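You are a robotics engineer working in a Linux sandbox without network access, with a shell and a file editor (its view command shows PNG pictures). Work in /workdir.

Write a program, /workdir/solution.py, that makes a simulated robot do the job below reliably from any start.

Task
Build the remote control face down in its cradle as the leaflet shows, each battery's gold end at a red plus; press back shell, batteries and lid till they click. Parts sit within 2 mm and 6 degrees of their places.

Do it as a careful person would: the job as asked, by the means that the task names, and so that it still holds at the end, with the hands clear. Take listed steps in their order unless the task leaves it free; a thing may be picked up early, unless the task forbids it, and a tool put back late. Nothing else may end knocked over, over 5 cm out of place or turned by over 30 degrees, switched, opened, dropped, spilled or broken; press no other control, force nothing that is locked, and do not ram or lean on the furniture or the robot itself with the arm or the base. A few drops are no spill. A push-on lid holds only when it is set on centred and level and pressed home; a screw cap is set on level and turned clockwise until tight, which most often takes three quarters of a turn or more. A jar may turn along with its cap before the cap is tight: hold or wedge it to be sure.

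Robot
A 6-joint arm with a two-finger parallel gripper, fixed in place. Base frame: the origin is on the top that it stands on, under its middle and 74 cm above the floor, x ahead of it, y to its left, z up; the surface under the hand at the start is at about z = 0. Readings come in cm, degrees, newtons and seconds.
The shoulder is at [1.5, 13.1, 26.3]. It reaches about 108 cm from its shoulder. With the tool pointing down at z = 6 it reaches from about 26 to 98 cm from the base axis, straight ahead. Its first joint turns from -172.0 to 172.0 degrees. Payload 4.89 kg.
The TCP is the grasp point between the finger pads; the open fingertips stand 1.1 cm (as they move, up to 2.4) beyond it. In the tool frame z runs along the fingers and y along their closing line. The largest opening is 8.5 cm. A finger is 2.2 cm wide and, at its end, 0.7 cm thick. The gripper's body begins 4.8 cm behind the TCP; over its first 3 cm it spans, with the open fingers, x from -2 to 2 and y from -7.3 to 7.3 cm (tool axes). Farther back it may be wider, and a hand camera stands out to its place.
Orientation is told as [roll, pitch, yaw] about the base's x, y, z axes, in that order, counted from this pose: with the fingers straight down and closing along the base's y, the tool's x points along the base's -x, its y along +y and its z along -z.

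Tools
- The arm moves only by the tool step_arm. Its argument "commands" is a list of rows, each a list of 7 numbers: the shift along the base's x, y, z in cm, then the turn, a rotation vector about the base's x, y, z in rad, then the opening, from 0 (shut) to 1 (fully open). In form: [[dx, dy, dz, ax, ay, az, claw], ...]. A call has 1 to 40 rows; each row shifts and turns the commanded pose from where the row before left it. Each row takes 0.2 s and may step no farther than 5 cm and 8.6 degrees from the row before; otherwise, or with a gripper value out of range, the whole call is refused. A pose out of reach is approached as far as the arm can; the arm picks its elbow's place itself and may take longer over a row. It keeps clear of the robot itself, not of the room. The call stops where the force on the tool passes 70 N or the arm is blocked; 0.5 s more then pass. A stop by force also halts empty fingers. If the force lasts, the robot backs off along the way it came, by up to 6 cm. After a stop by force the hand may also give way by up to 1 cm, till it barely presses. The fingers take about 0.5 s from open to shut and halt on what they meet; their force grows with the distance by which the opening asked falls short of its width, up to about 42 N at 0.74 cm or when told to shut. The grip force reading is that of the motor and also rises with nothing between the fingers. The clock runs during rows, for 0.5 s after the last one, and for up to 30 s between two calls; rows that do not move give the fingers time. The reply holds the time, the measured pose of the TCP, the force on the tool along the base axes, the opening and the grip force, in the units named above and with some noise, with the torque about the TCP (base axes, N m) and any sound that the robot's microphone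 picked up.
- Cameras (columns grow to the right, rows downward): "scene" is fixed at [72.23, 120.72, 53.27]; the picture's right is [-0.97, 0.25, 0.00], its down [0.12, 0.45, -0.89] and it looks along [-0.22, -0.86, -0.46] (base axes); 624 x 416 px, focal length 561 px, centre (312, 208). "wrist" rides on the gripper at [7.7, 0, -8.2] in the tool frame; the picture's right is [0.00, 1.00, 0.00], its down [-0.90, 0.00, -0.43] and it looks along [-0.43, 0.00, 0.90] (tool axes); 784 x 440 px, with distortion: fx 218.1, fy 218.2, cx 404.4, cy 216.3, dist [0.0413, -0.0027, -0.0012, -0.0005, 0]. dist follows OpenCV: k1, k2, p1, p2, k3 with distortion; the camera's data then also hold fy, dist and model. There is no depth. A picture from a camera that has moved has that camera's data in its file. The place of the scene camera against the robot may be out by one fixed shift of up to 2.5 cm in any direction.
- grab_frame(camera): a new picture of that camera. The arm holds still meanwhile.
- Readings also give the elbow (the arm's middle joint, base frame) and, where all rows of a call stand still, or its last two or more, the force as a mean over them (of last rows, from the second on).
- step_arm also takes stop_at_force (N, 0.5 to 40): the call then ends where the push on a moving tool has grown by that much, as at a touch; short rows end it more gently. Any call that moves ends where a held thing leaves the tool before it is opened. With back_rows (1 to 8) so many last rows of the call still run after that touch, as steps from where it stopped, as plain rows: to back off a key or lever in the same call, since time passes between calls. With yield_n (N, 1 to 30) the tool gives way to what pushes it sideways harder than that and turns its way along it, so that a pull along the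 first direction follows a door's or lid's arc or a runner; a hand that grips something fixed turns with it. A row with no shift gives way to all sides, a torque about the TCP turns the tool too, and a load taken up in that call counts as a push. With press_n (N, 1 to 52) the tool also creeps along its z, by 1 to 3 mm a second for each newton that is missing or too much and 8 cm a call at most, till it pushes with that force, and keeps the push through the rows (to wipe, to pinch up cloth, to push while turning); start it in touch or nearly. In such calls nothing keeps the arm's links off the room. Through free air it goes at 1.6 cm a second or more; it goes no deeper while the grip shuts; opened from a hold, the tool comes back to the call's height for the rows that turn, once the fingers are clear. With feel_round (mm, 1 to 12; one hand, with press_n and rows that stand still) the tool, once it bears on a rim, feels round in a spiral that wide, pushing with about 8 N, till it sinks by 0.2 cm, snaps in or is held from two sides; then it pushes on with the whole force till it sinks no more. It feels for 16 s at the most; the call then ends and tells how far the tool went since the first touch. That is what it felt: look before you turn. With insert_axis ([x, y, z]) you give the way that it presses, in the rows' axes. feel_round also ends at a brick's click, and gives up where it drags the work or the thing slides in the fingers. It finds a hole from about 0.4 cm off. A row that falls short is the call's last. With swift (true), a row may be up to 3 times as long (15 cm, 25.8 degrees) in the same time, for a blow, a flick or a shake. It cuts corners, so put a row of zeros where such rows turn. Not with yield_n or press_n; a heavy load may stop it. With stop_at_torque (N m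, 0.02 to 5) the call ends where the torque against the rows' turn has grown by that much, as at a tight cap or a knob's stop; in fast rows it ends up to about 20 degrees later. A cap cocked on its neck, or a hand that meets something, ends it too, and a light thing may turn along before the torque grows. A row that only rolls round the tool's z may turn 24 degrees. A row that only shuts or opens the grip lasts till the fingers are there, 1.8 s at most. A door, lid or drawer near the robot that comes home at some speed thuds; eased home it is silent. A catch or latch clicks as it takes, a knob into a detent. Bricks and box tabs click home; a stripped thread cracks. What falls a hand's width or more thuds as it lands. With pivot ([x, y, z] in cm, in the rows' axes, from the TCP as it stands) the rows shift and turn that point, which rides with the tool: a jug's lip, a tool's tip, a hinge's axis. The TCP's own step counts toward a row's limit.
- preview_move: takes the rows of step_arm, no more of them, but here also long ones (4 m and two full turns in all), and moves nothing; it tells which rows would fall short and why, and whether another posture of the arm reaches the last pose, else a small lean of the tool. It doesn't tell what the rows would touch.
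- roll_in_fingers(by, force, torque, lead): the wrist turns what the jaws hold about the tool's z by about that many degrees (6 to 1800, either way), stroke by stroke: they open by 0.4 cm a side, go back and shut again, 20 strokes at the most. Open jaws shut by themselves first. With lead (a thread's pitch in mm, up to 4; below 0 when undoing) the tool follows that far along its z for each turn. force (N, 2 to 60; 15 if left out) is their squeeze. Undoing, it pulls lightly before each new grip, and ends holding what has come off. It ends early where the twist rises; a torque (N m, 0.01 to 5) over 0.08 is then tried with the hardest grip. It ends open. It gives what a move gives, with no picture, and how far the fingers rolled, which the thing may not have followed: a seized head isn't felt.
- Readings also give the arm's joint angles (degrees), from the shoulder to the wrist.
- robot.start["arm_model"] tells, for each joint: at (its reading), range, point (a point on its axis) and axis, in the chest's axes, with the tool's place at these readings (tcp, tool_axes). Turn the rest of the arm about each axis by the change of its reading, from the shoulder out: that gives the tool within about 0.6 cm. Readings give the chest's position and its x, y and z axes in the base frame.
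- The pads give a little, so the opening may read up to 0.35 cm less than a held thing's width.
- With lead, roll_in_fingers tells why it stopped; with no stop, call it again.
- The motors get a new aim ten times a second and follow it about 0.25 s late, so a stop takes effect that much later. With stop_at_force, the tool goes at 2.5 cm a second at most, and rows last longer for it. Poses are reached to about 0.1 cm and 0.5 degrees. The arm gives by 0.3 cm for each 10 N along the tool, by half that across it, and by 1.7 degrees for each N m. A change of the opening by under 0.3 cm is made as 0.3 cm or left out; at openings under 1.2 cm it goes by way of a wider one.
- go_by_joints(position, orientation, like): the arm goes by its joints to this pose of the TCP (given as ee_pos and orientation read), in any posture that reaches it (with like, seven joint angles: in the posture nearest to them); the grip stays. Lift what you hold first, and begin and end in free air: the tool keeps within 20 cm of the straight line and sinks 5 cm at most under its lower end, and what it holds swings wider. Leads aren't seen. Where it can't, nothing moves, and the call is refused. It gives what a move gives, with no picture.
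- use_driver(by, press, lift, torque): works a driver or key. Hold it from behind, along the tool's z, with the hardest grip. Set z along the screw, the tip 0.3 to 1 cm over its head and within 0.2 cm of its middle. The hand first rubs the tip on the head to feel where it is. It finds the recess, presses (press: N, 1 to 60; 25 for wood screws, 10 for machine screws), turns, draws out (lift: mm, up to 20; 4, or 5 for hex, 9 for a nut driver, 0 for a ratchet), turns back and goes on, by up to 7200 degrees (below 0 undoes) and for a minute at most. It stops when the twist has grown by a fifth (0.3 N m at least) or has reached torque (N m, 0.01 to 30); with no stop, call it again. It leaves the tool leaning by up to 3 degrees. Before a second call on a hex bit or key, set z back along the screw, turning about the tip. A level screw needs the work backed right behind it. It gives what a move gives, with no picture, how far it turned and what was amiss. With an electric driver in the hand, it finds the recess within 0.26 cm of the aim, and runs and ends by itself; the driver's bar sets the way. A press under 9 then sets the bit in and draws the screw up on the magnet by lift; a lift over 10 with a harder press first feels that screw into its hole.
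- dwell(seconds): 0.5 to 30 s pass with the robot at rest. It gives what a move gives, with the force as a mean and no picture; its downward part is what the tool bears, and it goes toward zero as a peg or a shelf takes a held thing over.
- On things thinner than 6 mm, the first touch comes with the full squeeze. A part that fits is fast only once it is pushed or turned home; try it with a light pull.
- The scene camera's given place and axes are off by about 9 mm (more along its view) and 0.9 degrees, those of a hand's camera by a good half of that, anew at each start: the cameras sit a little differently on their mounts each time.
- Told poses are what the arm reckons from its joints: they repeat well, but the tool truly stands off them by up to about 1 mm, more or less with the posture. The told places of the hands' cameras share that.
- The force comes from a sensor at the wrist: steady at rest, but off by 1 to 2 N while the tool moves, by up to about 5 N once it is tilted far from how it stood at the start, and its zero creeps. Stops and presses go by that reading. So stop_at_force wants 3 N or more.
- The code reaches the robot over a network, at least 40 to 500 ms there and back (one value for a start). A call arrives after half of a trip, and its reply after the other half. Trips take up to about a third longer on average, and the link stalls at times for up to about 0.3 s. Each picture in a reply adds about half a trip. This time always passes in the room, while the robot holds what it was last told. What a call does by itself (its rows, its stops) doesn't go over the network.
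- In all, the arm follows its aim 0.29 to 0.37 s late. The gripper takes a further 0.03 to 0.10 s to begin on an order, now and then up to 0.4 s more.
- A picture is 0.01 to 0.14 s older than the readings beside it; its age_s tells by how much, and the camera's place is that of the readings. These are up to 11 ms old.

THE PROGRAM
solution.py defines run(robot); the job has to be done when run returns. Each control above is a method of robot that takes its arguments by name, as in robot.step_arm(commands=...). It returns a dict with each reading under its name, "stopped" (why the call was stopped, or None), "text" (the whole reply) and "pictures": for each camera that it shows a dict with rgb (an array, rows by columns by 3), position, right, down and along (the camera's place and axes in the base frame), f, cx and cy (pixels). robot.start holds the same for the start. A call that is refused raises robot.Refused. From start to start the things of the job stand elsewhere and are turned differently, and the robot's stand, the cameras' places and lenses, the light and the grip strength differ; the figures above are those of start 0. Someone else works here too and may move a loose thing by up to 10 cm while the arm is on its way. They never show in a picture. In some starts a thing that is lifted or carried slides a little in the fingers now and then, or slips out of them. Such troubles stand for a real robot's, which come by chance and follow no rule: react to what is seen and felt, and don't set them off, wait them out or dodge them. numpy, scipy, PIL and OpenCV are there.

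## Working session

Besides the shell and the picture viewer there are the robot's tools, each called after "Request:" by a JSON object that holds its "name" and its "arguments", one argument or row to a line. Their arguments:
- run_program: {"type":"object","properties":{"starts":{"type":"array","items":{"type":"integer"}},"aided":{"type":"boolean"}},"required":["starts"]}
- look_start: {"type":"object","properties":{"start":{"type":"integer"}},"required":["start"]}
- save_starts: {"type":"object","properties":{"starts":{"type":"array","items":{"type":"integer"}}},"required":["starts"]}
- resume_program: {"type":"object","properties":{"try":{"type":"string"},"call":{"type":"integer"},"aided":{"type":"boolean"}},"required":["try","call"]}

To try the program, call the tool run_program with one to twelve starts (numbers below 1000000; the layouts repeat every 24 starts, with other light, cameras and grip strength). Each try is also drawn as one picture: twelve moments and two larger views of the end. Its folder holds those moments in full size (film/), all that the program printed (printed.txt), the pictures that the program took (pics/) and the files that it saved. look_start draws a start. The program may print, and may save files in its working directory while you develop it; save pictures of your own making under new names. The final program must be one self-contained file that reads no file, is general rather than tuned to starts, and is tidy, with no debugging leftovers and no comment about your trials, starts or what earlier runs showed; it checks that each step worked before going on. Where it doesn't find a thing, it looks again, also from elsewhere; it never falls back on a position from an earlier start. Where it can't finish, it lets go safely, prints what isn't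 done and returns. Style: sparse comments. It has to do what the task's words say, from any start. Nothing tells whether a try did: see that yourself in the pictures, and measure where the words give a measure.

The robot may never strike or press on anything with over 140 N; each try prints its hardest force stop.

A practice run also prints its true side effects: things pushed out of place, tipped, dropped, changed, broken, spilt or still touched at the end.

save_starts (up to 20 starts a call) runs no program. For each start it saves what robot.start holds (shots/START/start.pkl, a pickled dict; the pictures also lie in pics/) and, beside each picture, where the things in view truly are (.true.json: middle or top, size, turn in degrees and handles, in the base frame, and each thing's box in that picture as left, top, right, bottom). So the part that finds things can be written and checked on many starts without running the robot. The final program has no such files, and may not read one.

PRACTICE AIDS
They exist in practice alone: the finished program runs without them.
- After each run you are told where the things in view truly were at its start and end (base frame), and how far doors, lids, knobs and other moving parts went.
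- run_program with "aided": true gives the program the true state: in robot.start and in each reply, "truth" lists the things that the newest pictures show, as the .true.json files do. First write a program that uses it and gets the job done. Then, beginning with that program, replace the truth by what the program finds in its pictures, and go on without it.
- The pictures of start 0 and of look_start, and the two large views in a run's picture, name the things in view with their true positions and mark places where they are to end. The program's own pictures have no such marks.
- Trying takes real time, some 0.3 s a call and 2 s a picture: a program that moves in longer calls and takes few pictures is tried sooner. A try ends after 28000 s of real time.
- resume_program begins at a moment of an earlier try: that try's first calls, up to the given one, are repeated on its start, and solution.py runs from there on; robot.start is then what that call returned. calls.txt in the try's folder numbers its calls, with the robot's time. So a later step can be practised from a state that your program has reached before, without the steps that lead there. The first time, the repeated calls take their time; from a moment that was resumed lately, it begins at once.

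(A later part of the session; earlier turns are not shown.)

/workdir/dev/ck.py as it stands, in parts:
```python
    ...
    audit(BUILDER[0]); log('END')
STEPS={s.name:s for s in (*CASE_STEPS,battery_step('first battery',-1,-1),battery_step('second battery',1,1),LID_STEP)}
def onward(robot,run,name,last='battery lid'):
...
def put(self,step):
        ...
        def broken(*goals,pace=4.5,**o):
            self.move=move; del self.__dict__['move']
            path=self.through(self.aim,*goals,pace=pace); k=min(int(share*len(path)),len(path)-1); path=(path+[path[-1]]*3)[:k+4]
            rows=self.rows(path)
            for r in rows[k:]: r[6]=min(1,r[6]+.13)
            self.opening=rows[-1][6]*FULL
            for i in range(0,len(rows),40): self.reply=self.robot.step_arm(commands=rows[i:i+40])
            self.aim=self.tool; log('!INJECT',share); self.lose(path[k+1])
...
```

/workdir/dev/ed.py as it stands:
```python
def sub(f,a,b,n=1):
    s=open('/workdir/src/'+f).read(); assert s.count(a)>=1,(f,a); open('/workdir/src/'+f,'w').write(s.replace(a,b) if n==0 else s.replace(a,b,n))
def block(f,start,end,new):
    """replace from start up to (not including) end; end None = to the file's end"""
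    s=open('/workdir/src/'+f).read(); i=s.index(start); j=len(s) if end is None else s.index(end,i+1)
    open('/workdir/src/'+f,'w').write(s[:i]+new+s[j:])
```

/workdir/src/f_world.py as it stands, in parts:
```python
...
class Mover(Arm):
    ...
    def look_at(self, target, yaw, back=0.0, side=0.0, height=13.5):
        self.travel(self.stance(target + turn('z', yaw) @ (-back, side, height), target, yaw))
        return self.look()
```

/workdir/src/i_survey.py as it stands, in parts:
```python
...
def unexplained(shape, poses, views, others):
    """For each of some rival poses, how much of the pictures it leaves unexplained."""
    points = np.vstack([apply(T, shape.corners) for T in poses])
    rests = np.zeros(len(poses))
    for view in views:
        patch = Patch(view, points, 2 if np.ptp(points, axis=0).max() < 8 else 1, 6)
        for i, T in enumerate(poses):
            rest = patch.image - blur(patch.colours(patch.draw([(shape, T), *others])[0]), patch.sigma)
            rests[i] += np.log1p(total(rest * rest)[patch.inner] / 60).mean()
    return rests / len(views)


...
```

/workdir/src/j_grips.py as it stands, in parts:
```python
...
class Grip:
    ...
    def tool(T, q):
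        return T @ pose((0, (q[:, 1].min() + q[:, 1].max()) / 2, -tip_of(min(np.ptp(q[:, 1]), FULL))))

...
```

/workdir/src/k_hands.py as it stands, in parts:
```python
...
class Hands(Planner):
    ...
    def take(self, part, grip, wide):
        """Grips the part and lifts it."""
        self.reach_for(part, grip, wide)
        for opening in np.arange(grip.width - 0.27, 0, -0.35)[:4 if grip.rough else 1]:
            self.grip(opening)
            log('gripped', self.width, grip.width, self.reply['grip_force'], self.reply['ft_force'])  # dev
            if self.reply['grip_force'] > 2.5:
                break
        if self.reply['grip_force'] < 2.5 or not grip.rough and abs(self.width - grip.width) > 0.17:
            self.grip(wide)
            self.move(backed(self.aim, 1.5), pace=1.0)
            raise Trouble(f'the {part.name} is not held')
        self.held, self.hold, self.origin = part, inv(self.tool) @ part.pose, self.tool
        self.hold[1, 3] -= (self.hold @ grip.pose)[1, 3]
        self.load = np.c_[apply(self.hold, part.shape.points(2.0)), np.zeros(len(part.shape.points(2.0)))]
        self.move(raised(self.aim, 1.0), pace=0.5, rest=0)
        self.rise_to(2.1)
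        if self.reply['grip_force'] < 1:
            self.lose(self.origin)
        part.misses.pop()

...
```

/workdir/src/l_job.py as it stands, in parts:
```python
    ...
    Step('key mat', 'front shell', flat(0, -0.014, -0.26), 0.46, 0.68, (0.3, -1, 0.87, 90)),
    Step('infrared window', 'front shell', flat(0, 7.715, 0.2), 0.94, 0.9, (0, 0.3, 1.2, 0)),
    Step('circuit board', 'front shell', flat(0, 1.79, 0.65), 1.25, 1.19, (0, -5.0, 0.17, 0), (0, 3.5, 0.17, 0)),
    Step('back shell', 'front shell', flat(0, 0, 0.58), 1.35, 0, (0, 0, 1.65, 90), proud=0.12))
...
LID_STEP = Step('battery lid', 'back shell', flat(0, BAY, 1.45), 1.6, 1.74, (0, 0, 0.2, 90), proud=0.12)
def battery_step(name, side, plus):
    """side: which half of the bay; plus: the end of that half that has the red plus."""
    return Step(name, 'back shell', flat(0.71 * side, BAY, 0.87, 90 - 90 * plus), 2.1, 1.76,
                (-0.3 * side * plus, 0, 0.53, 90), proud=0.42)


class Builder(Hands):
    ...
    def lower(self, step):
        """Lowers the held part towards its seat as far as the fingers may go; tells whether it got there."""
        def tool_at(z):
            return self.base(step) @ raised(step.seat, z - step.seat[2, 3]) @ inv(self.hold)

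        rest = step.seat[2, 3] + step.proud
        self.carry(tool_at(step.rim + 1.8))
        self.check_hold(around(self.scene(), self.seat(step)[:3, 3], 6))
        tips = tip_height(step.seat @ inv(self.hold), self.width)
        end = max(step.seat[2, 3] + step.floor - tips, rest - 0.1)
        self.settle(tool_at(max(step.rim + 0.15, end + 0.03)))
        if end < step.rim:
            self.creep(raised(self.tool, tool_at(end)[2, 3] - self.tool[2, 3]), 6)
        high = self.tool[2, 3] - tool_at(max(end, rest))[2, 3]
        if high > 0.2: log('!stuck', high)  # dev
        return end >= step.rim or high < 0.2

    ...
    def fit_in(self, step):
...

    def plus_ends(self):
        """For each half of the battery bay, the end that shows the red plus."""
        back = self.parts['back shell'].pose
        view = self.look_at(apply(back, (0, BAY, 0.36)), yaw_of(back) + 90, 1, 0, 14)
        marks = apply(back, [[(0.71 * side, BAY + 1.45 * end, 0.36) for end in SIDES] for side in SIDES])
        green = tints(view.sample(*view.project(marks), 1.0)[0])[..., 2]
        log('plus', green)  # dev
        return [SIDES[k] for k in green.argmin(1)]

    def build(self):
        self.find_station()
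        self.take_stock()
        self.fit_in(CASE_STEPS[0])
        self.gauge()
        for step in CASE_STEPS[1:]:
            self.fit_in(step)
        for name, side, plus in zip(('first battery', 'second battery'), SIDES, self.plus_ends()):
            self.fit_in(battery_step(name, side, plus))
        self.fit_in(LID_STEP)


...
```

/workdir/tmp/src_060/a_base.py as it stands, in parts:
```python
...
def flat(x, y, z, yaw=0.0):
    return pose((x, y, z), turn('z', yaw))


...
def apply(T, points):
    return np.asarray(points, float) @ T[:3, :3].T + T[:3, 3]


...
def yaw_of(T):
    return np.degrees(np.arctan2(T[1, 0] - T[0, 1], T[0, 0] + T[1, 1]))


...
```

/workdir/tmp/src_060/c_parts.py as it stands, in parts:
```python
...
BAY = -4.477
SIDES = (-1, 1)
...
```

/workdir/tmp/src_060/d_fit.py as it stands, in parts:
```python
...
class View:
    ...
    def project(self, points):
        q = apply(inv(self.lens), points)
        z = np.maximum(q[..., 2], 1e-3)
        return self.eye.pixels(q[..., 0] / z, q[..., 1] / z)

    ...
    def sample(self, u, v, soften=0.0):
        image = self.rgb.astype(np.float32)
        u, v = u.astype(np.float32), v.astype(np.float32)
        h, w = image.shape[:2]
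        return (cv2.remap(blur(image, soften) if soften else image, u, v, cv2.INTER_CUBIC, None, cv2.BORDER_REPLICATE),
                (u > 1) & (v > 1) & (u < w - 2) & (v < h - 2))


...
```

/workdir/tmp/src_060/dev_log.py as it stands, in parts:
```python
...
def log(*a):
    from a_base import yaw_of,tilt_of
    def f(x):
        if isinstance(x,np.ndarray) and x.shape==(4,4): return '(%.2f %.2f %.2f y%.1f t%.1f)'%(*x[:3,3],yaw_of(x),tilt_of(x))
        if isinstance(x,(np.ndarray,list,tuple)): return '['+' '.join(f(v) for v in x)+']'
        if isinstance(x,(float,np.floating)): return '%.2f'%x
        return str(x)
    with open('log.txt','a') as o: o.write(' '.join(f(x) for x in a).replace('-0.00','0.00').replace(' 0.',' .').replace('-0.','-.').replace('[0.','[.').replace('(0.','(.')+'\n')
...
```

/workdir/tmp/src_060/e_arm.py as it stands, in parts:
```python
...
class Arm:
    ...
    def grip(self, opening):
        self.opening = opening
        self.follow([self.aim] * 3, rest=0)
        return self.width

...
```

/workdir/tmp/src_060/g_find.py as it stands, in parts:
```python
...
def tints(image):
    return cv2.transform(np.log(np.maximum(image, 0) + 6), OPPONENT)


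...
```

```bash
cd /workdir; PYTHONPATH=dev python3 - <<'E'
from ed import *
sub('i_survey.py','''    rests = np.zeros(len(poses))
''','''    rests = np.full(len(poses), 1e-6)
''')
sub('i_survey.py','''        for i, T in enumerate(poses):
            rest = patch''','''        for i, T in enumerate(poses if patch.inner.any() else ()):
            rest = patch''')
sub('l_job.py',"flat(0, 7.715, 0.2)","flat(0, 7.69, 0.2)")
sub('l_job.py',"flat(0, 1.79, 0.65)","flat(0, 1.725, 0.65)")
sub('l_job.py',"tool_at(end)[2, 3] - self.tool[2, 3]), 6)","tool_at(end)[2, 3] - self.tool[2, 3]), 4)")
block('l_job.py',"    def plus_ends(","    def build(",'''    def battery_steps(self):
        """Reads which end of each half of the bay has the red plus. The half nearer to the batteries comes first."""
        back, sides = self.parts['back shell'].pose, SIDES[::-1]
        view = self.look_at(apply(back, (0, BAY, 0.36)), yaw_of(back) + 90, 1, 0, 14)
        marks = apply(back, [[(0.71 * side, BAY + 1.45 * end, 0.36) for end in SIDES] for side in sides])
        green = tints(view.sample(*view.project(marks), 1.0)[0])[..., 2]
        log('plus', green)  # dev
        return [battery_step(f'{n} battery', side, SIDES[k]) for n, side, k in zip(('first', 'second'), sides, green.argmin(1))]

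''')
sub('l_job.py','''        for name, side, plus in zip(('first battery', 'second battery'), SIDES, self.plus_ends()):
            self.fit_in(battery_step(name, side, plus))
        self.fit_in(LID_STEP)
''','''        for step in (*self.battery_steps(), LID_STEP):
            self.fit_in(step)
''')
sub('k_hands.py','''        if self.reply['grip_force'] < 2.5 or not grip.rough and abs(self.width - grip.width) > 0.17:''',
'''        if self.reply['grip_force'] < 2.5 or self.width < 0.15 or not grip.rough and abs(self.width - grip.width) > 0.17:''')
E
sed -i "s/battery_step('first battery',-1,-1),battery_step('second battery',1,1)/battery_step('first battery',1,1),battery_step('second battery',-1,-1)/" dev/ck.py; grep -h '^plus' runs/0[67]*/log.txt | awk '{print ($2<$3)}' | sort | uniq -c; grep -h '^plus' runs/07*/log.txt | head -12; sed -n 1,188p src/d_fit.py
```

```text
     35 0
plus [[-.36 -.01] [-.01 -.39]]
plus [[-.37 -.03] [-.01 -.43]]
plus [[-.28 .02] [.04 -.36]]
plus [[-.35 -.01] [-.01 -.37]]
plus [[-.40 -.01] [.00 -.44]]
plus [[-.35 -.01] [-.01 -.39]]
plus [[-.38 -.02] [-.01 -.43]]
plus [[-.39 -.03] [-.01 -.44]]
plus [[-.30 -.02] [-.02 -.30]]
plus [[-.33 .00] [.00 -.40]]
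plus [[-.36 -.02] [-.02 -.36]]
plus [[-.40 -.01] [.00 -.49]]
from c_parts import *  # dev


# ---------------------------------------------------------------- fitting shapes to pictures

LEVEL = (1, 1, 1e-4, 1e-4, 1e-4, 1)


def blur(image, sigma):
    return cv2.GaussianBlur(image, (0, 0), sigma, borderType=cv2.BORDER_REPLICATE)


def total(image):
    return image[..., 0] + image[..., 1] + image[..., 2]


class Eye:
    """The hand camera's lens, and the correction of its told place."""

    def __init__(self, picture):
        self.f = np.array([picture['f'], picture.get('fy', picture['f'])])
        self.centre = np.array([picture['cx'], picture['cy']])
        self.dist = picture.get('dist', np.zeros(5))
        self.fix = np.eye(4)
        self.softness = 0.9
        self.table = None

    def pixels(self, x, y):
        k1, k2, p1, p2, k3 = (float(k) for k in self.dist)
        r = np.minimum(x * x + y * y, 9)
        g = 1 + r * (k1 + r * (k2 + r * k3))
        return (self.centre[0] + self.f[0] * (x * g + 2 * p1 * x * y + p2 * (r + 2 * x * x)),
                self.centre[1] + self.f[1] * (y * g + p1 * (r + 2 * y * y) + 2 * p2 * x * y))


class View:
    """A picture, with what of the hand stands in it."""

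    def __init__(self, eye, picture, tool=None, hand=()):
        self.eye, self.rgb, self.tool, self.hand, self.cover = eye, picture['rgb'], tool, list(hand), None
        axes = np.c_[picture['right'], picture['down'], picture['along']]
        self.told = pose(picture['position'], Rotation.from_matrix(axes).as_matrix())

    @property
    def lens(self):
        return self.told @ self.eye.fix

    def project(self, points):
        q = apply(inv(self.lens), points)
        z = np.maximum(q[..., 2], 1e-3)
        return self.eye.pixels(q[..., 0] / z, q[..., 1] / z)

    def clear_of_hand(self, points):
        if self.cover is None:
            hand = [(s, inv(self.lens) @ T) for s, T in self.hand]
            self.cover = render(hand, 100.0, np.array([200.0, 110.0]), (400, 220))[0] > 0
        q = apply(inv(self.lens), points)
        q = np.clip(100 * q[..., :2] / np.maximum(q[..., 2:], 1e-3) + (200.5, 110.5), 0, (399, 219)).astype(int)
        return ~self.cover[q[..., 1], q[..., 0]]

    def sample(self, u, v, soften=0.0):
        image = self.rgb.astype(np.float32)
        u, v = u.astype(np.float32), v.astype(np.float32)
        h, w = image.shape[:2]
        return (cv2.remap(blur(image, soften) if soften else image, u, v, cv2.INTER_CUBIC, None, cv2.BORDER_REPLICATE),
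                (u > 1) & (v > 1) & (u < w - 2) & (v < h - 2))


class Patch:
    """The undistorted part of a view round some points, at a given zoom."""

    def __init__(self, view, points, zoom, margin=14):
        eye = view.eye
        self.view, self.f = view, eye.f[0] * zoom
        q = apply(inv(view.lens), points)
        q = np.clip(q[:, :2] / np.maximum(q[:, 2:], 0.5), (-1.8, -1.0), (1.7, 1.0)) * self.f
        self.centre = margin - q.min(0)
        self.size = tuple(int(n) for n in np.ptp(q, axis=0) + 2 * margin)
        self.x, self.y = np.meshgrid(*[(np.arange(n) - c) / self.f for n, c in zip(self.size, self.centre)])
        soften = max(0.5, 0.9 / zoom)
        self.sigma = zoom * np.hypot(soften, eye.softness)
        self.image, self.valid = view.sample(*eye.pixels(self.x, self.y), soften)
        if view.hand:
            self.valid &= self.draw(view.hand)[0] == 0
        self.reach = np.ones((2 * int(1.7 * self.sigma) + 1,) * 2, np.uint8)
        self.inner = cv2.erode(self.valid.astype(np.uint8), self.reach) > 0

    def draw(self, bodies):
        back = inv(self.view.lens)
        return render([(s, back @ T) for s, T in bodies], self.f, self.centre, self.size)

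    def colours(self, tone):
        """The colour that each tone has, locally, in the picture."""
        h, w = tone.shape
        cell = int(3 * self.sigma) + 1
        rows, columns = h // cell + 1, w // cell + 1
        rank = np.cumsum(np.bincount(tone.ravel()) > 0) - 1
        count = rank[-1] + 1
        key = ((rank[tone] * rows + (np.arange(h) // cell)[:, None]) * columns + np.arange(w) // cell).ravel()
        edge = np.zeros((h, w), np.float32)
        edge[1:-1, 1:-1] = (tone[1:-1, 2:] != tone[1:-1, :-2]) | (tone[2:, 1:-1] != tone[:-2, 1:-1])
        weight = self.valid * np.exp(-5 * self.sigma * blur(edge, self.sigma)) + 1e-9

        def local(values):
            sums = np.bincount(key, values.ravel(), count * rows * columns).astype(np.float32)
            sums = sums.reshape(count, rows, columns)
            wide = cv2.sepFilter2D(sums.reshape(-1, columns), -1, np.float32([0.4, 1, 0.4]), np.float32([1]))
            wide = wide.reshape(sums.shape)
            out = wide + 1e-4 * sums.sum((1, 2), keepdims=True)
            out[:, 1:] += 0.4 * wide[:, :-1]
            out[:, :-1] += 0.4 * wide[:, 1:]
            return out.ravel()

        norm = local(weight) + 1e-12
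        means = np.stack([local(weight * self.image[..., c]) / norm for c in range(3)], -1)
        return means[key].reshape(h, w, 3)

    def compare(self, bodies):
        """Draws the bodies in the picture's own colours; gives the slopes and weights for moving the first."""
        tone, near = self.draw(bodies)
        mine = (tone > 0) & (tone <= len(bodies[0][0].paints))
        paint = self.colours(tone)
        front = cv2.dilate(near, self.reach)
        own = cv2.dilate(near * mine, self.reach)
        dx, dy = np.zeros_like(paint), np.zeros_like(paint)
        dx[:, 1:-1] = (paint[:, 2:] - paint[:, :-2]) * (tone[:, 2:] != tone[:, :-2])[..., None]
        dy[1:-1] = (paint[2:] - paint[:-2]) * (tone[2:] != tone[:-2])[..., None]
        dx, dy = blur(dx, self.sigma) / 2, blur(dy, self.sigma) / 2
        steep = total(dx * dx + dy * dy) * self.sigma ** 2
        rest = self.image - blur(paint, self.sigma)
        dx, dy, rest = (q - cv2.blur(q, (2 * int(3 * self.sigma) + 1,) * 2) for q in (dx, dy, rest))
        noise = blur(total(rest * rest), 1.5 * self.sigma)
        weight = 1 / (6 + noise + 0.12 * blur(steep, 1.5 * self.sigma)) / self.sigma ** 2
        use = self.inner & (own > 0) & (own > 0.998 * front) & (steep > 0.3)
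        self.tone, self.mine, self.paint = tone, mine, paint
        return use, own[use], dx[use], dy[use], rest[use], weight[use]

    def equations(self, bodies):
        """Normal equations for a small twist of the first body, in the lens's axes."""
        use, near, dx, dy, rest, weight = self.compare(bodies)
        x, y, zero = self.x[use], self.y[use], np.zeros(len(near))
        du = self.f * np.c_[near, zero, -x * near, -x * y, 1 + x * x, -y]
        dv = self.f * np.c_[zero, near, -y * near, -1 - y * y, x * y, x]
        xx, xy, yy = (weight * total(q) for q in (dx * dx, dx * dy, dy * dy))
        H = du.T @ (xx[:, None] * du + xy[:, None] * dv) + dv.T @ (xy[:, None] * du + yy[:, None] * dv)
        g = du.T @ (weight * total(dx * rest)) + dv.T @ (weight * total(dy * rest))
        return H, -g


def refine(shape, T, views, others=(), zooms=(0.5, 1, 2), slack=(1, 1, 1, 0.5, 0.5, 0.5), prior=None, rounds=5):
    """Moves the shape till its edges lie on those in the views. slack: how far it may stray from prior, own axes."""
    prior = T if prior is None else prior
    hold = np.diag(1 / np.square(slack))
    for zoom in zooms:
        patches = [Patch(v, apply(T, shape.corners), zoom) for v in views]
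        for _ in range(rounds):
            H, g = hold.copy(), -hold @ twist_of(inv(prior) @ T)
            for patch in patches:
                A = adjoint(inv(patch.view.lens) @ T)
                h, b = patch.equations([(shape, T), *others])
                H, g = H + A.T @ h @ A, g + A.T @ b
            step = np.linalg.solve(H, g) * 1.3
            moved = nudged(T, step)
            far = np.abs(apply(moved, shape.corners) - apply(T, shape.corners)).max()
            T = moved
            if far < 0.012 / zoom:
                break
    return T


def calibrate(eye, bodies, views, others=(), zooms=(0.5, 1, 2), rounds=4, doubt=0.1):
    """Corrects the camera's place on the hand and the poses of level (shape, pose) bodies; doubt is in their heights."""
    poses, levels = [T for _, T in bodies], [flat(*T[:3, 3], yaw_of(T)) for _, T in bodies]
    hold = 1 / np.square([0.4, 0.4, 0.7] + [0.012] * 3 + [3, 3, doubt, 1e-4, 1e-4, 0.3] * len(bodies))
    for zoom in np.repeat(zooms, rounds):
        H = np.diag(hold)
        g = -hold * np.concatenate([twist_of(eye.fix)] + [twist_of(inv(L) @ T) for L, T in zip(levels, poses)])
        placed = [(s, T) for (s, _), T in zip(bodies, poses)]
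        for i, (shape, T) in enumerate(placed):
            for view in views:
                patch = Patch(view, apply(T, shape.corners), zoom)
                h, b = patch.equations([placed[i], *placed[:i], *placed[i + 1:], *others])
                J = np.zeros((6, len(g)))
                J[:, :6], J[:, 6 * i + 6:6 * i + 12] = -np.eye(6), adjoint(inv(view.lens) @ T)
                H, g = H + J.T @ h @ J, g + J.T @ b
        step = np.linalg.solve(H, g).reshape(-1, 6) * 1.3
        eye.fix, poses = nudged(eye.fix, step[0]), [nudged(T, d) for T, d in zip(poses, step[1:])]
    return poses
```

```bash
cd /workdir; dev/R; rm -rf runs/06[0-9]_*/pics
```

```text
(no output)
```

Request:
{"name": "run_program", "arguments": {
  "starts": [158,159,160,161,162,163,164,165,166,167,172,173],
  "aided": true
}}

```text
start 158: the program ran to its end; ended at 1152 s after 753 calls; force stops 0; side effects: none; picture: runs/079_start158/film.png
truly, at the start (base frame, cm): front shell middle [61.3, 25.6, 2.1], turned -29.0 degrees; display frame middle [78.8, 31.5, 1.7], turned -138.0 degrees; display middle [73.5, 36.8, 1.7], turned -133.0 degrees; key mat middle [36.4, 17.9, 0.9], turned -159.0 degrees; temperature rocker middle [48.7, 31.7, 0.4], turned 33.0 degrees; power key middle [64.4, 53.6, 0.4], turned 83.0 degrees; infrared window middle [28.8, 16.9, 0.6], turned -3.0 degrees; circuit board middle [50.5, 10.8, 2.1], turned -141.0 degrees; back shell middle [85.3, 44.0, 0.8], turned -135.0 degrees; black battery middle [46.3, 9.8, 1.3], turned -178.0 degrees; black battery middle [46.4, -10.1, 0.5], turned 49.0 degrees; battery lid middle [44.7, 2.1, 1.7], turned -139.0 degrees; parts board middle [44.7, 9.7, 0.8], turned -139.0 degrees; parts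 board middle [71.2, 31.7, 0.8], turned -135.0 degrees
truly, at the end (base frame, cm): front shell middle [59.4, 19.8, 2.2], turned -135.0 degrees; back shell middle [59.4, 19.8, 3.0], turned -135.0 degrees; battery lid middle [56.2, 23.0, 3.7], turned -135.0 degrees; parts board middle [71.2, 31.7, 0.8], turned -135.0 degrees; parts board middle [44.7, 9.7, 0.8], turned -139.0 degrees; remote control leaflet middle [79.7, 0.1, 13.3], turned -145.0 degrees; clogged filter middle [32.8, -5.2, 0.8], turned -45.0 degrees
The remote control is built.

start 159: the program ran to its end; ended at 1003 s after 571 calls; force stops 0; side effects: none; picture: runs/079_start159/film.png
truly, at the start (base frame, cm): front shell middle [74.1, 46.7, 1.4], turned -103.0 degrees; display frame middle [82.6, 34.7, 1.7], turned -137.0 degrees; display middle [77.2, 39.9, 1.7], turned -132.0 degrees; key mat middle [43.1, 35.6, 0.4], turned -32.0 degrees; temperature rocker middle [68.1, 30.3, 1.2], turned 145.0 degrees; power key middle [52.5, 33.7, 0.4], turned -9.0 degrees; infrared window middle [44.0, -0.5, 0.6], turned -84.0 degrees; circuit board middle [57.2, 11.2, 2.1], turned -141.0 degrees; back shell middle [77.0, 60.8, 0.8], turned 3.0 degrees; black battery middle [46.2, 9.7, 1.3], turned -145.0 degrees; black battery middle [32.6, 10.1, 0.5], turned 0.0 degrees; battery lid middle [51.4, 2.4, 1.7], turned -139.0 degrees; parts board middle [51.4, 10.1, 0.8], turned -139.0 degrees; parts board middle [75.0, 34.7, 0.8], turned -134.0 degrees
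truly, at the end (base frame, cm): front shell middle [62.9, 23.4, 2.2], turned -135.0 degrees; back shell middle [62.9, 23.4, 3.0], turned -135.0 degrees; battery lid middle [59.7, 26.6, 3.7], turned -135.0 degrees; parts board middle [75.0, 34.7, 0.8], turned -134.0 degrees; parts board middle [51.4, 10.1, 0.8], turned -139.0 degrees; remote control leaflet middle [85.3, 3.8, 13.3], turned -127.0 degrees; clogged filter middle [36.3, -1.7, 0.8], turned -45.0 degrees
The remote control is built.

start 160: the program ran to its end; ended at 1362 s after 689 calls; force stops 0; side effects: none; picture: runs/079_start160/film.png
truly, at the start (base frame, cm): front shell middle [43.2, 14.5, 1.4], turned 135.0 degrees; display frame middle [82.9, 33.6, 1.7], turned -134.0 degrees; display middle [77.3, 38.6, 1.7], turned -129.0 degrees; key mat middle [38.6, 21.2, 0.4], turned 100.0 degrees; temperature rocker middle [93.5, 34.9, 0.4], turned 71.0 degrees; power key middle [71.6, 57.4, 0.4], turned -157.0 degrees; infrared window middle [45.4, -3.4, 0.6], turned -25.0 degrees; circuit board middle [57.5, 13.1, 2.1], turned -140.0 degrees; back shell middle [87.7, 51.2, 0.8], turned -67.0 degrees; black battery middle [48.7, 9.3, 1.3], turned -11.0 degrees; black battery middle [31.1, 25.4, 0.5], turned -160.0 degrees; battery lid middle [51.9, 4.2, 1.7], turned -138.0 degrees; parts board middle [51.7, 11.8, 0.8], turned -138.0 degrees; clogged filter middle [36.3, -1.7, 0.8], turned -45.0 degrees; black thumb nut middle [26.4, -9.5, 5.0], turned -135.0 degrees; grille middle [19.4, -16.6, 3.9], turned -135.0 degrees
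truly, at the end (base frame, cm): front shell middle [62.8, 23.4, 2.2], turned -135.0 degrees; back shell middle [62.8, 23.4, 3.0], turned -135.0 degrees; battery lid middle [59.7, 26.5, 3.7], turned -135.0 degrees; parts board middle [51.8, 11.7, 0.8], turned -137.0 degrees; parts board middle [75.4, 33.4, 0.8], turned -131.0 degrees; remote control leaflet middle [87.9, 6.9, 13.3], turned -136.0 degrees; clogged filter middle [36.3, -1.7, 0.8], turned -45.0 degrees
The remote control is built.

start 161: the program ran to its end; ended at 1513 s after 708 calls; force stops 0; side effects: none; picture: runs/079_start161/film.png
truly, at the start (base frame, cm): front shell middle [80.9, 57.8, 0.6], turned 114.0 degrees; display frame middle [78.9, 38.3, 1.7], turned -134.0 degrees; display middle [73.3, 43.3, 1.7], turned -129.0 degrees; key mat middle [43.0, 36.3, 0.4], turned 17.0 degrees; temperature rocker middle [57.0, 46.0, 0.4], turned 68.0 degrees; power key middle [72.9, 34.3, 1.2], turned 137.0 degrees; infrared window middle [69.4, 21.1, 0.6], turned 98.0 degrees; circuit board middle [51.5, 13.3, 2.1], turned -128.0 degrees; back shell middle [85.8, 47.3, 0.8], turned -119.0 degrees; black battery middle [41.8, 26.5, 0.5], turned 157.0 degrees; black battery middle [34.4, 33.1, 0.5], turned -101.0 degrees; battery lid middle [47.7, 3.5, 1.7], turned -126.0 degrees; parts board middle [46.0, 10.9, 0.8], turned -126.0 degrees; clogged filter middle [32.8, 1.8, 0.8], turned -45.0 degrees; parts board middle [71.4, 38.1, 0.8], turned -131.0 degrees
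truly, at the end (base frame, cm): front shell middle [59.4, 27.0, 2.2], turned -135.0 degrees; back shell middle [59.4, 27.0, 3.0], turned -135.0 degrees; battery lid middle [56.2, 30.1, 3.7], turned -134.0 degrees; parts board middle [71.4, 38.0, 0.8], turned -131.0 degrees; parts board middle [46.0, 10.9, 0.8], turned -126.0 degrees; remote control leaflet middle [75.2, 7.6, 13.3], turned -135.0 degrees; clogged filter middle [32.8, 1.8, 0.8], turned -45.0 degrees
The remote control is built.

start 162: the program ran to its end; ended at 1275 s after 670 calls; force stops 0; side effects: none; picture: runs/079_start162/film.png
truly, at the start (base frame, cm): front shell middle [56.4, 30.0, 1.6], turned 84.0 degrees; display frame middle [71.7, 24.5, 1.7], turned -138.0 degrees; display middle [66.4, 29.8, 1.7], turned -133.0 degrees; key mat middle [40.4, 25.2, 0.4], turned -17.0 degrees; temperature rocker middle [59.2, 39.6, 0.4], turned -6.0 degrees; power key middle [72.0, 44.6, 0.4], turned -175.0 degrees; infrared window middle [27.1, 19.2, 0.4], turned -103.0 degrees; circuit board middle [38.0, 9.4, 2.1], turned -122.0 degrees; back shell middle [84.1, 37.3, 0.8], turned -79.0 degrees; black battery middle [38.1, 3.2, 1.3], turned -96.0 degrees; black battery middle [38.1, -14.5, 0.5], turned -176.0 degrees; battery lid middle [35.4, -0.8, 1.7], turned -120.0 degrees; parts board middle [64.1, 24.7, 0.8], turned -135.0 degrees; remote control leaflet middle [68.6, -11.9, 13.3], turned -142.0 degrees; parts board middle [32.8, 6.4, 0.8], turned -120.0 degrees
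truly, at the end (base frame, cm): front shell middle [52.3, 12.8, 2.2], turned -135.0 degrees; back shell middle [52.3, 12.8, 3.0], turned -135.0 degrees; battery lid middle [49.1, 15.9, 3.7], turned -135.0 degrees; parts board middle [64.1, 24.7, 0.8], turned -135.0 degrees; parts board middle [32.8, 6.4, 0.8], turned -120.0 degrees; remote control leaflet middle [68.6, -11.9, 13.3], turned -142.0 degrees; clogged filter middle [25.7, -12.3, 0.8], turned -45.0 degrees
The remote control is built.

start 163: the program ran to its end; ended at 1062 s after 680 calls; force stops 0; side effects: none; picture: runs/079_start163/film.png
truly, at the start (base frame, cm): front shell middle [73.0, 42.6, 0.6], turned 128.0 degrees; display frame middle [70.6, 25.4, 1.7], turned -136.0 degrees; display middle [65.1, 30.5, 1.7], turned -131.0 degrees; key mat middle [42.9, 34.5, 0.4], turned 141.0 degrees; temperature rocker middle [49.3, 24.4, 0.7], turned -136.0 degrees; power key middle [60.7, 24.6, 1.2], turned 125.0 degrees; infrared window middle [38.4, 20.2, 0.6], turned -101.0 degrees; circuit board middle [46.1, 2.4, 2.1], turned -137.0 degrees; back shell middle [83.2, 27.9, 0.8], turned -139.0 degrees; black battery middle [30.5, -7.4, 0.5], turned -138.0 degrees; black battery middle [27.3, 15.0, 0.5], turned -173.0 degrees; battery lid middle [40.9, -6.7, 1.7], turned -135.0 degrees
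truly, at the end (base frame, cm): front shell middle [52.3, 12.8, 2.3], turned -135.0 degrees; back shell middle [52.3, 12.8, 3.1], turned -135.0 degrees; battery lid middle [49.1, 16.0, 3.8], turned -135.0 degrees; parts board middle [63.0, 25.3, 0.8], turned -133.0 degrees; parts board middle [40.4, 0.9, 0.8], turned -135.0 degrees; remote control leaflet middle [64.7, -14.7, 13.3], turned -126.0 degrees; clogged filter middle [25.7, -12.3, 0.8], turned -45.0 degrees
The remote control is built.

start 164: the program ran to its end; ended at 984 s after 625 calls; force stops 0; side effects: none; picture: runs/079_start164/film.png
truly, at the start (base frame, cm): front shell middle [85.1, 51.4, 1.8], turned 141.0 degrees; display frame middle [72.4, 36.9, 1.7], turned -137.0 degrees; display middle [67.0, 42.0, 1.7], turned -132.0 degrees; key mat middle [25.4, 20.6, 0.4], turned -146.0 degrees; temperature rocker middle [31.8, 28.5, 0.4], turned -42.0 degrees; power key middle [45.7, 42.9, 0.4], turned -43.0 degrees; infrared window middle [49.5, 7.1, 0.6], turned 86.0 degrees; circuit board middle [46.1, 16.6, 2.1], turned -137.0 degrees; back shell middle [81.9, 45.7, 0.8], turned -144.0 degrees; black battery middle [34.0, 27.4, 0.5], turned 134.0 degrees; black battery middle [29.7, 11.5, 1.1], turned 171.0 degrees; battery lid middle [40.9, 7.4, 1.7], turned -135.0 degrees; parts board middle [40.4, 15.1, 0.8], turned -135.0 degrees; remote control leaflet middle [65.2, 5.0, 13.3], turned -135.0 degrees; parts board middle [64.9, 36.9, 0.8], turned -134.0 degrees; clogged filter middle [25.7, 1.8, 0.8], turned -45.0 degrees
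truly, at the end (base frame, cm): front shell middle [52.3, 27.0, 2.2], turned -135.0 degrees; back shell middle [52.3, 27.0, 3.0], turned -135.0 degrees; battery lid middle [49.1, 30.1, 3.7], turned -135.0 degrees; parts board middle [64.9, 36.9, 0.8], turned -134.0 degrees; parts board middle [40.4, 15.1, 0.8], turned -135.0 degrees; remote control leaflet middle [65.2, 5.0, 13.3], turned -135.0 degrees; clogged filter middle [25.7, 1.8, 0.8], turned -45.0 degrees
The remote control is built.

start 165: the program ran to its end; ended at 1336 s after 633 calls; force stops 0; side effects: none; picture: runs/079_start165/film.png
truly, at the start (base frame, cm): front shell middle [99.2, -13.5, 1.5], turned 113.0 degrees; display frame middle [78.0, -33.4, 1.7], turned 177.0 degrees; display middle [78.0, -25.9, 1.7], turned -178.0 degrees; key mat middle [67.9, -9.7, 0.4], turned -149.0 degrees; temperature rocker middle [88.7, -43.6, 0.4], turned 139.0 degrees; power key middle [61.3, -39.7, 0.4], turned 20.0 degrees; infrared window middle [25.0, -20.8, 0.6], turned 124.0 degrees; circuit board middle [44.8, -25.3, 2.1], turned 179.0 degrees; back shell middle [89.5, -13.5, 0.8], turned 2.0 degrees; black battery middle [35.3, -17.5, 1.3], turned -120.0 degrees; battery lid middle [34.7, -28.2, 1.7], turned -179.0 degrees
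truly, at the end (base frame, cm): front shell middle [56.0, -27.9, 2.2], turned -180.0 degrees; back shell middle [56.0, -27.9, 3.0], turned -180.0 degrees; battery lid middle [56.0, -23.5, 3.7], turned 180.0 degrees; parts board middle [39.6, -22.3, 0.8], turned -179.0 degrees; parts board middle [72.8, -27.9, 0.8], turned -180.0 degrees; remote control leaflet middle [46.3, -53.2, 13.3], turned -178.0 degrees; clogged filter middle [19.5, -26.9, 0.8], turned -90.0 degrees
The remote control is built.

start 166: the program ran to its end; ended at 1038 s after 626 calls; force stops 0; side effects: none; picture: runs/079_start166/film.png
truly, at the start (base frame, cm): front shell middle [88.6, 45.2, 2.2], turned 41.0 degrees; display frame middle [79.1, 26.6, 1.7], turned -132.0 degrees; display middle [73.2, 31.3, 1.7], turned -127.0 degrees; key mat middle [45.9, 33.5, 0.4], turned -3.0 degrees; temperature rocker middle [61.6, 53.4, 0.4], turned 71.0 degrees; power key middle [61.1, 6.6, 0.4], turned -46.0 degrees; infrared window middle [41.8, -7.1, 1.4], turned -67.0 degrees; circuit board middle [52.7, 2.0, 2.1], turned -137.0 degrees; back shell middle [90.9, 37.9, 0.8], turned -1.0 degrees; black battery middle [44.3, -0.9, 1.5], turned -135.0 degrees; black battery middle [25.9, 13.2, 0.5], turned 61.0 degrees; battery lid middle [47.6, -7.2, 1.7], turned -135.0 degrees; clogged filter middle [29.3, -8.8, 0.8], turned -45.0 degrees; black thumb nut middle [19.4, -16.6, 5.0], turned -135.0 degrees; parts board middle [47.0, 0.4, 0.8], turned -135.0 degrees; filter cassette leaflet middle [34.1, -45.5, 13.3], turned -135.0 degrees
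truly, at the end (base frame, cm): front shell middle [55.8, 16.3, 2.2], turned -135.0 degrees; back shell middle [55.8, 16.3, 3.0], turned -135.0 degrees; battery lid middle [52.7, 19.5, 3.7], turned -135.0 degrees; parts board middle [47.0, 0.4, 0.8], turned -135.0 degrees; parts board middle [71.5, 26.0, 0.8], turned -129.0 degrees; remote control leaflet middle [75.6, -1.9, 13.3], turned -134.0 degrees; clogged filter middle [29.3, -8.8, 0.8], turned -45.0 degrees
The remote control is built.

start 167: the program ran to its end; ended at 1023 s after 642 calls; force stops 0; side effects: none; picture: runs/079_start167/film.png
truly, at the start (base frame, cm): front shell middle [44.5, 28.9, 0.6], turned 99.0 degrees; display frame middle [79.0, 33.3, 1.7], turned -147.0 degrees; display middle [74.6, 39.4, 1.7], turned -142.0 degrees; key mat middle [42.6, 20.3, 0.8], turned -160.0 degrees; temperature rocker middle [85.5, 28.4, 0.4], turned -65.0 degrees; power key middle [66.6, 35.0, 1.2], turned -52.0 degrees; infrared window middle [43.6, -8.6, 0.6], turned -55.0 degrees; circuit board middle [53.5, 10.1, 2.1], turned -138.0 degrees; back shell middle [88.2, 47.0, 0.8], turned -3.0 degrees; black battery middle [34.1, 15.5, 0.5], turned -102.0 degrees; black battery middle [44.0, 5.8, 1.3], turned -38.0 degrees; battery lid middle [48.2, 1.0, 1.7], turned -136.0 degrees; parts board middle [47.7, 8.6, 0.8], turned -136.0 degrees; parts board middle [71.5, 34.7, 0.8], turned -144.0 degrees
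truly, at the end (base frame, cm): front shell middle [59.3, 19.9, 2.2], turned -135.0 degrees; back shell middle [59.3, 19.9, 3.0], turned -135.0 degrees; battery lid middle [56.1, 23.0, 3.7], turned -135.0 degrees; parts board middle [47.7, 8.6, 0.8], turned -136.0 degrees; parts board middle [71.5, 34.7, 0.8], turned -144.0 degrees; remote control leaflet middle [82.5, 3.6, 13.3], turned -143.0 degrees; clogged filter middle [32.8, -5.2, 0.8], turned -45.0 degrees
The remote control is built.

start 172: the program ran to its end; ended at 1387 s after 701 calls; force stops 0; side effects: none; picture: runs/079_start172/film.png
truly, at the start (base frame, cm): front shell middle [47.6, 42.9, 1.1], turned 128.0 degrees; display frame middle [78.8, 31.5, 1.7], turned -138.0 degrees; display middle [73.5, 36.8, 1.7], turned -133.0 degrees; key mat middle [43.7, 35.3, 0.4], turned -121.0 degrees; temperature rocker middle [67.1, 24.3, 1.2], turned 33.0 degrees; power key middle [68.3, 43.8, 0.8], turned -105.0 degrees; infrared window middle [35.8, 17.0, 0.6], turned -83.0 degrees; circuit board middle [53.5, 9.0, 2.1], turned -138.0 degrees; back shell middle [86.9, 46.8, 0.8], turned -89.0 degrees; black battery middle [38.6, 23.2, 0.5], turned 82.0 degrees; black battery middle [31.1, 25.8, 0.5], turned 171.0 degrees; battery lid middle [48.1, -0.1, 1.7], turned -136.0 degrees; parts board middle [47.7, 7.6, 0.8], turned -136.0 degrees; parts board middle [71.2, 31.7, 0.8], turned -135.0 degrees; remote control leaflet middle [84.4, 6.7, 13.3], turned -120.0 degrees; clogged filter middle [32.8, -5.2, 0.8], turned -45.0 degrees
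truly, at the end (base frame, cm): front shell middle [59.4, 19.9, 2.2], turned -135.0 degrees; back shell middle [59.4, 19.9, 3.0], turned -135.0 degrees; battery lid middle [56.2, 23.0, 3.7], turned -135.0 degrees; parts board middle [71.2, 31.9, 0.8], turned -135.0 degrees; parts board middle [47.7, 7.6, 0.8], turned -136.0 degrees; remote control leaflet middle [84.4, 6.7, 13.3], turned -120.0 degrees; clogged filter middle [32.8, -5.2, 0.8], turned -45.0 degrees
The remote control is built.

start 173: the program ran to its end; ended at 1190 s after 592 calls; force stops 0; side effects: none; picture: runs/079_start173/film.png
truly, at the start (base frame, cm): front shell middle [43.3, 48.5, 1.0], turned -142.0 degrees; display frame middle [67.3, 41.9, 1.7], turned -134.0 degrees; display middle [61.7, 46.9, 1.7], turned -129.0 degrees; key mat middle [39.8, 32.0, 0.4], turned 144.0 degrees; temperature rocker middle [83.7, 28.3, 0.4], turned 107.0 degrees; power key middle [68.6, 18.2, 0.4], turned 165.0 degrees; infrared window middle [35.3, 22.3, 0.6], turned -11.0 degrees; circuit board middle [52.9, 10.5, 2.1], turned -125.0 degrees; back shell middle [87.7, 43.7, 0.8], turned -91.0 degrees; black battery middle [38.9, 10.6, 1.3], turned 126.0 degrees; black battery middle [32.7, 31.6, 0.5], turned -130.0 degrees; battery lid middle [49.7, 0.5, 1.7], turned -123.0 degrees; parts board middle [59.8, 41.6, 0.8], turned -131.0 degrees
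truly, at the end (base frame, cm): front shell middle [55.8, 23.4, 2.2], turned -135.0 degrees; back shell middle [55.8, 23.4, 3.0], turned -135.0 degrees; battery lid middle [52.6, 26.6, 3.7], turned -136.0 degrees; parts board middle [59.8, 41.6, 0.8], turned -131.0 degrees; parts board middle [47.6, 7.8, 0.8], turned -123.0 degrees; remote control leaflet middle [74.2, -0.3, 13.3], turned -137.0 degrees; clogged filter middle [29.3, -1.7, 0.8], turned -45.0 degrees
The remote control is built.
```

```bash
cd /workdir; W=500 dev/S; dev/A
```

```text
158(L14) [key_mat] shift; T: has slipped out; T: has slipped out; [infrared_window] shift; T: has slipped out; shift; [circuit_board] review display True; review rocker True; review power key True; review key mat True; review infrared window True; [battery_lid] END;
159(L15) [battery_lid] END;
160(L16) [front_shell] T: has slipped out; T: has slipped out; stuck .25; [rocker] shift; [first_battery] T: has slipped out; shift; [battery_lid] END;
161(L17) [power_key] T:fingers do not get round the ; T:fingers do not get round the ; T:fingers do not get round the ; T:fingers do not get round the ; T:fingers do not get round the ; [infrared_window] shift; [back_shell] stuck .21; [battery_lid] END;
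162(L18) [front_shell] stuck .20; [power_key] resurvey; [infrared_window] shift; shift; [back_shell] stuck .28; [battery_lid] END;
163(L19) [rocker] shift; [back_shell] coax (-.02 .05 .00 y0.0 t0.0) -.01; [first_battery] shift; [second_battery] shift; [battery_lid] END;
164(L20) [front_shell] stuck .31; [key_mat] shift; [second_battery] shift; [battery_lid] END;
165(L21) [rocker] shift; [infrared_window] shift; [first_battery] coax (.01 .15 .00 y-.2 t0.0) -.13; [battery_lid] END;
166(L22) [front_shell] shift; [second_battery] shift; [battery_lid] END;
167(L23) [key_mat] shift; T: has slipped out; [infrared_window] T: has slipped out; [back_shell] stuck .31; [first_battery] coax (-.03 .19 .00 y1.2 t0.1) -.18; [battery_lid] END;
172(L4) [power_key] shift; [back_shell] T: has slipped out; T: has slipped out; T: has slipped out; stuck .52; [first_battery] coax (.09 .19 .00 y-.1 t0.0) -.07; [battery_lid] END;
173(L5) [rocker] T: has slipped out; [back_shell] stuck .47; [battery_lid] END;
163 11 ['frame 0 -.1 z2.2 y1 t1', 'display 0 -.1 z2.2 y1 t1', 'rocker 0 0 z1.9 y0 t1', 'key 0 0 z1.9 y1 t1', 'mat 0 -.3 z1.6 y0 t1', 'window 0 -.1 z2.6 y0 t1', 'board .1 0 z2.9 y0 t1', 'shell 0 0 z3.1 y0 t1']
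164 10 []
165 10 []
```

```bash
cd /workdir; dev/L 079_start163 | sed -n '/checkpoint key_mat/,$p' | grep -v -E '^(inspect|take|at grip|gripped|ground|shift)' | cut -c1-150;  awk '$1>=300 && $1<=640' runs/079_start163/texts.txt | sed 's/\["joints.*//; s/\[.taken.*//' | cut -c1-45 | awk '{printf "%s", ($2=="grab_frame")? $1"G " : ($3=="")? "" : "["$0"] "}' | sed 's/step_arm //g; s/stopped in row//g; s/the force on//g'
```

```text
== checkpoint key_mat call 295
hold .20 [.00 -.01 .52] [.01 .02 .00] 5.60 7.50 # 19
put (.03 -.01 .88 y0.2 t0.3) [.60 .30 .60]
sighted .46 (.04 -.01 .00 y-.5 t0.0) # 20
touch .02
== checkpoint infrared_window call 337
outward (38.51 20.19 .04 y-101.2 t1.4) .03
hold .03 [.00 .00 .07] [.00 .03 .00] .80 24.00 # 22
put (-.01 .00 .08 y-.3 t0.3) [.20 -.30 .70]
sighted .64 (.01 -.05 .00 y0.2 t0.0) # 23
touch .00
== checkpoint circuit_board call 390
hold .39 [.00 .00 .04] [.02 .00 .00] 1.20 19.30 # 25
put (-.02 .02 .07 y-.1 t0.2) [.20 -.20 .60]
sighted .76 (-.03 .02 .00 y-.2 t0.0) # 26
sighted .59 (.03 -.03 .00 y-.4 t0.0) # 27
== checkpoint back_shell call 433
hold .63 [.00 .01 .05] [.03 .01 .00] 5.48 17.60 # 29
put (-.02 .03 .20 y0.2 t0.3) [.50 .60 1.90]
sighted .78 (.01 .01 .00 y0.2 t0.0) # 30
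touch .15
heard snap
press 32 .07 [-8.20 -.70 29.90]
touch .15
touch -.28
!coax (-.02 .05 .00 y0.0 t0.0) -.01
sighted .74 (.03 .02 .00 y0.0 t0.0) # 32
touch .13
touch .12
plus [[.00 -.40] [-.33 -.03]]
== checkpoint first_battery call 503
hold .13 [.00 .00 1.35] [.01 -.04 .00] 1.00 18.70 # 35
put (.00 .02 1.23 y0.0 t0.1) [-.50 -1.00 .10]
sighted .49 (.03 .15 .00 y-.1 t0.0) # 36
touch .48
heard snap
press 32 -.02 [-5.40 2.40 28.30]
== checkpoint second_battery call 573
hold .21 [.00 .00 -.24] [-.03 -.01 .00] 1.00 18.40 # 39
put (.03 .01 1.17 y-.4 t0.3) [-.30 -.40 1.40]
sighted .57 (-.05 .06 .00 y1.4 t0.0) # 40
touch .50
heard snap
press 32 .00 [-5.10 1.30 30.80]
== checkpoint battery_lid call 639
hold .33 [.00 .00 .48] [.00 .01 .00] 3.08 17.80 # 42
put (.01 -.02 .63 y-.0 t0.0) [.00 -1.10 .30]
sighted .35 (.07 .08 .00 y-.0 t0.0) # 43
touch .18
heard snap
press 32 -.03 [-7.60 -1.20 29.00]
AUDIT frame 0 -.1 z2.2 y1 t1 | display 0 -.1 z2.2 y1 t1 | rocker 0 0 z1.9 y0 t1 | key 0 0 z1.9 y1 t1 | mat 0 -.3 z1.6 y0 t1 | window 0 -.1 z2.6 y0 t1 
END
301G 303G 305G 307G 309G [311  14:  ] 317G 329G 331G 333G [336  10:  ] 339G 341G 343G 345G 347G 349G 351G 353G 355G 357G 370G 382G 384G 386G [389  10:  ] 392G 394G 396G 398G 400G 402G 404G 411G 423G 425G 427G 429G 431G 433G 435G 437G 439G 441G 443G 445G 447G 454G [457  8:  t] 463G 465G 467G [470  9:  t] [471 heard: snap ] [475  9:  t] 478G 480G 482G [485  13:  ] 489G 491G 493G [496  9:  t] [500  9:  t] 503G 505G 507G 509G 511G 513G 515G 517G [520  11:  ] 533G 535G 537G 539G 541G 543G 545G 552G 564G 566G 568G [571  6:  t] [572 heard: snap ] 575G 577G 579G 581G 583G 585G [587  12:  ] 600G 602G 604G 606G 608G 610G 612G 620G 630G 632G 634G [637  7:  t] [638 heard: snap ] 
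```

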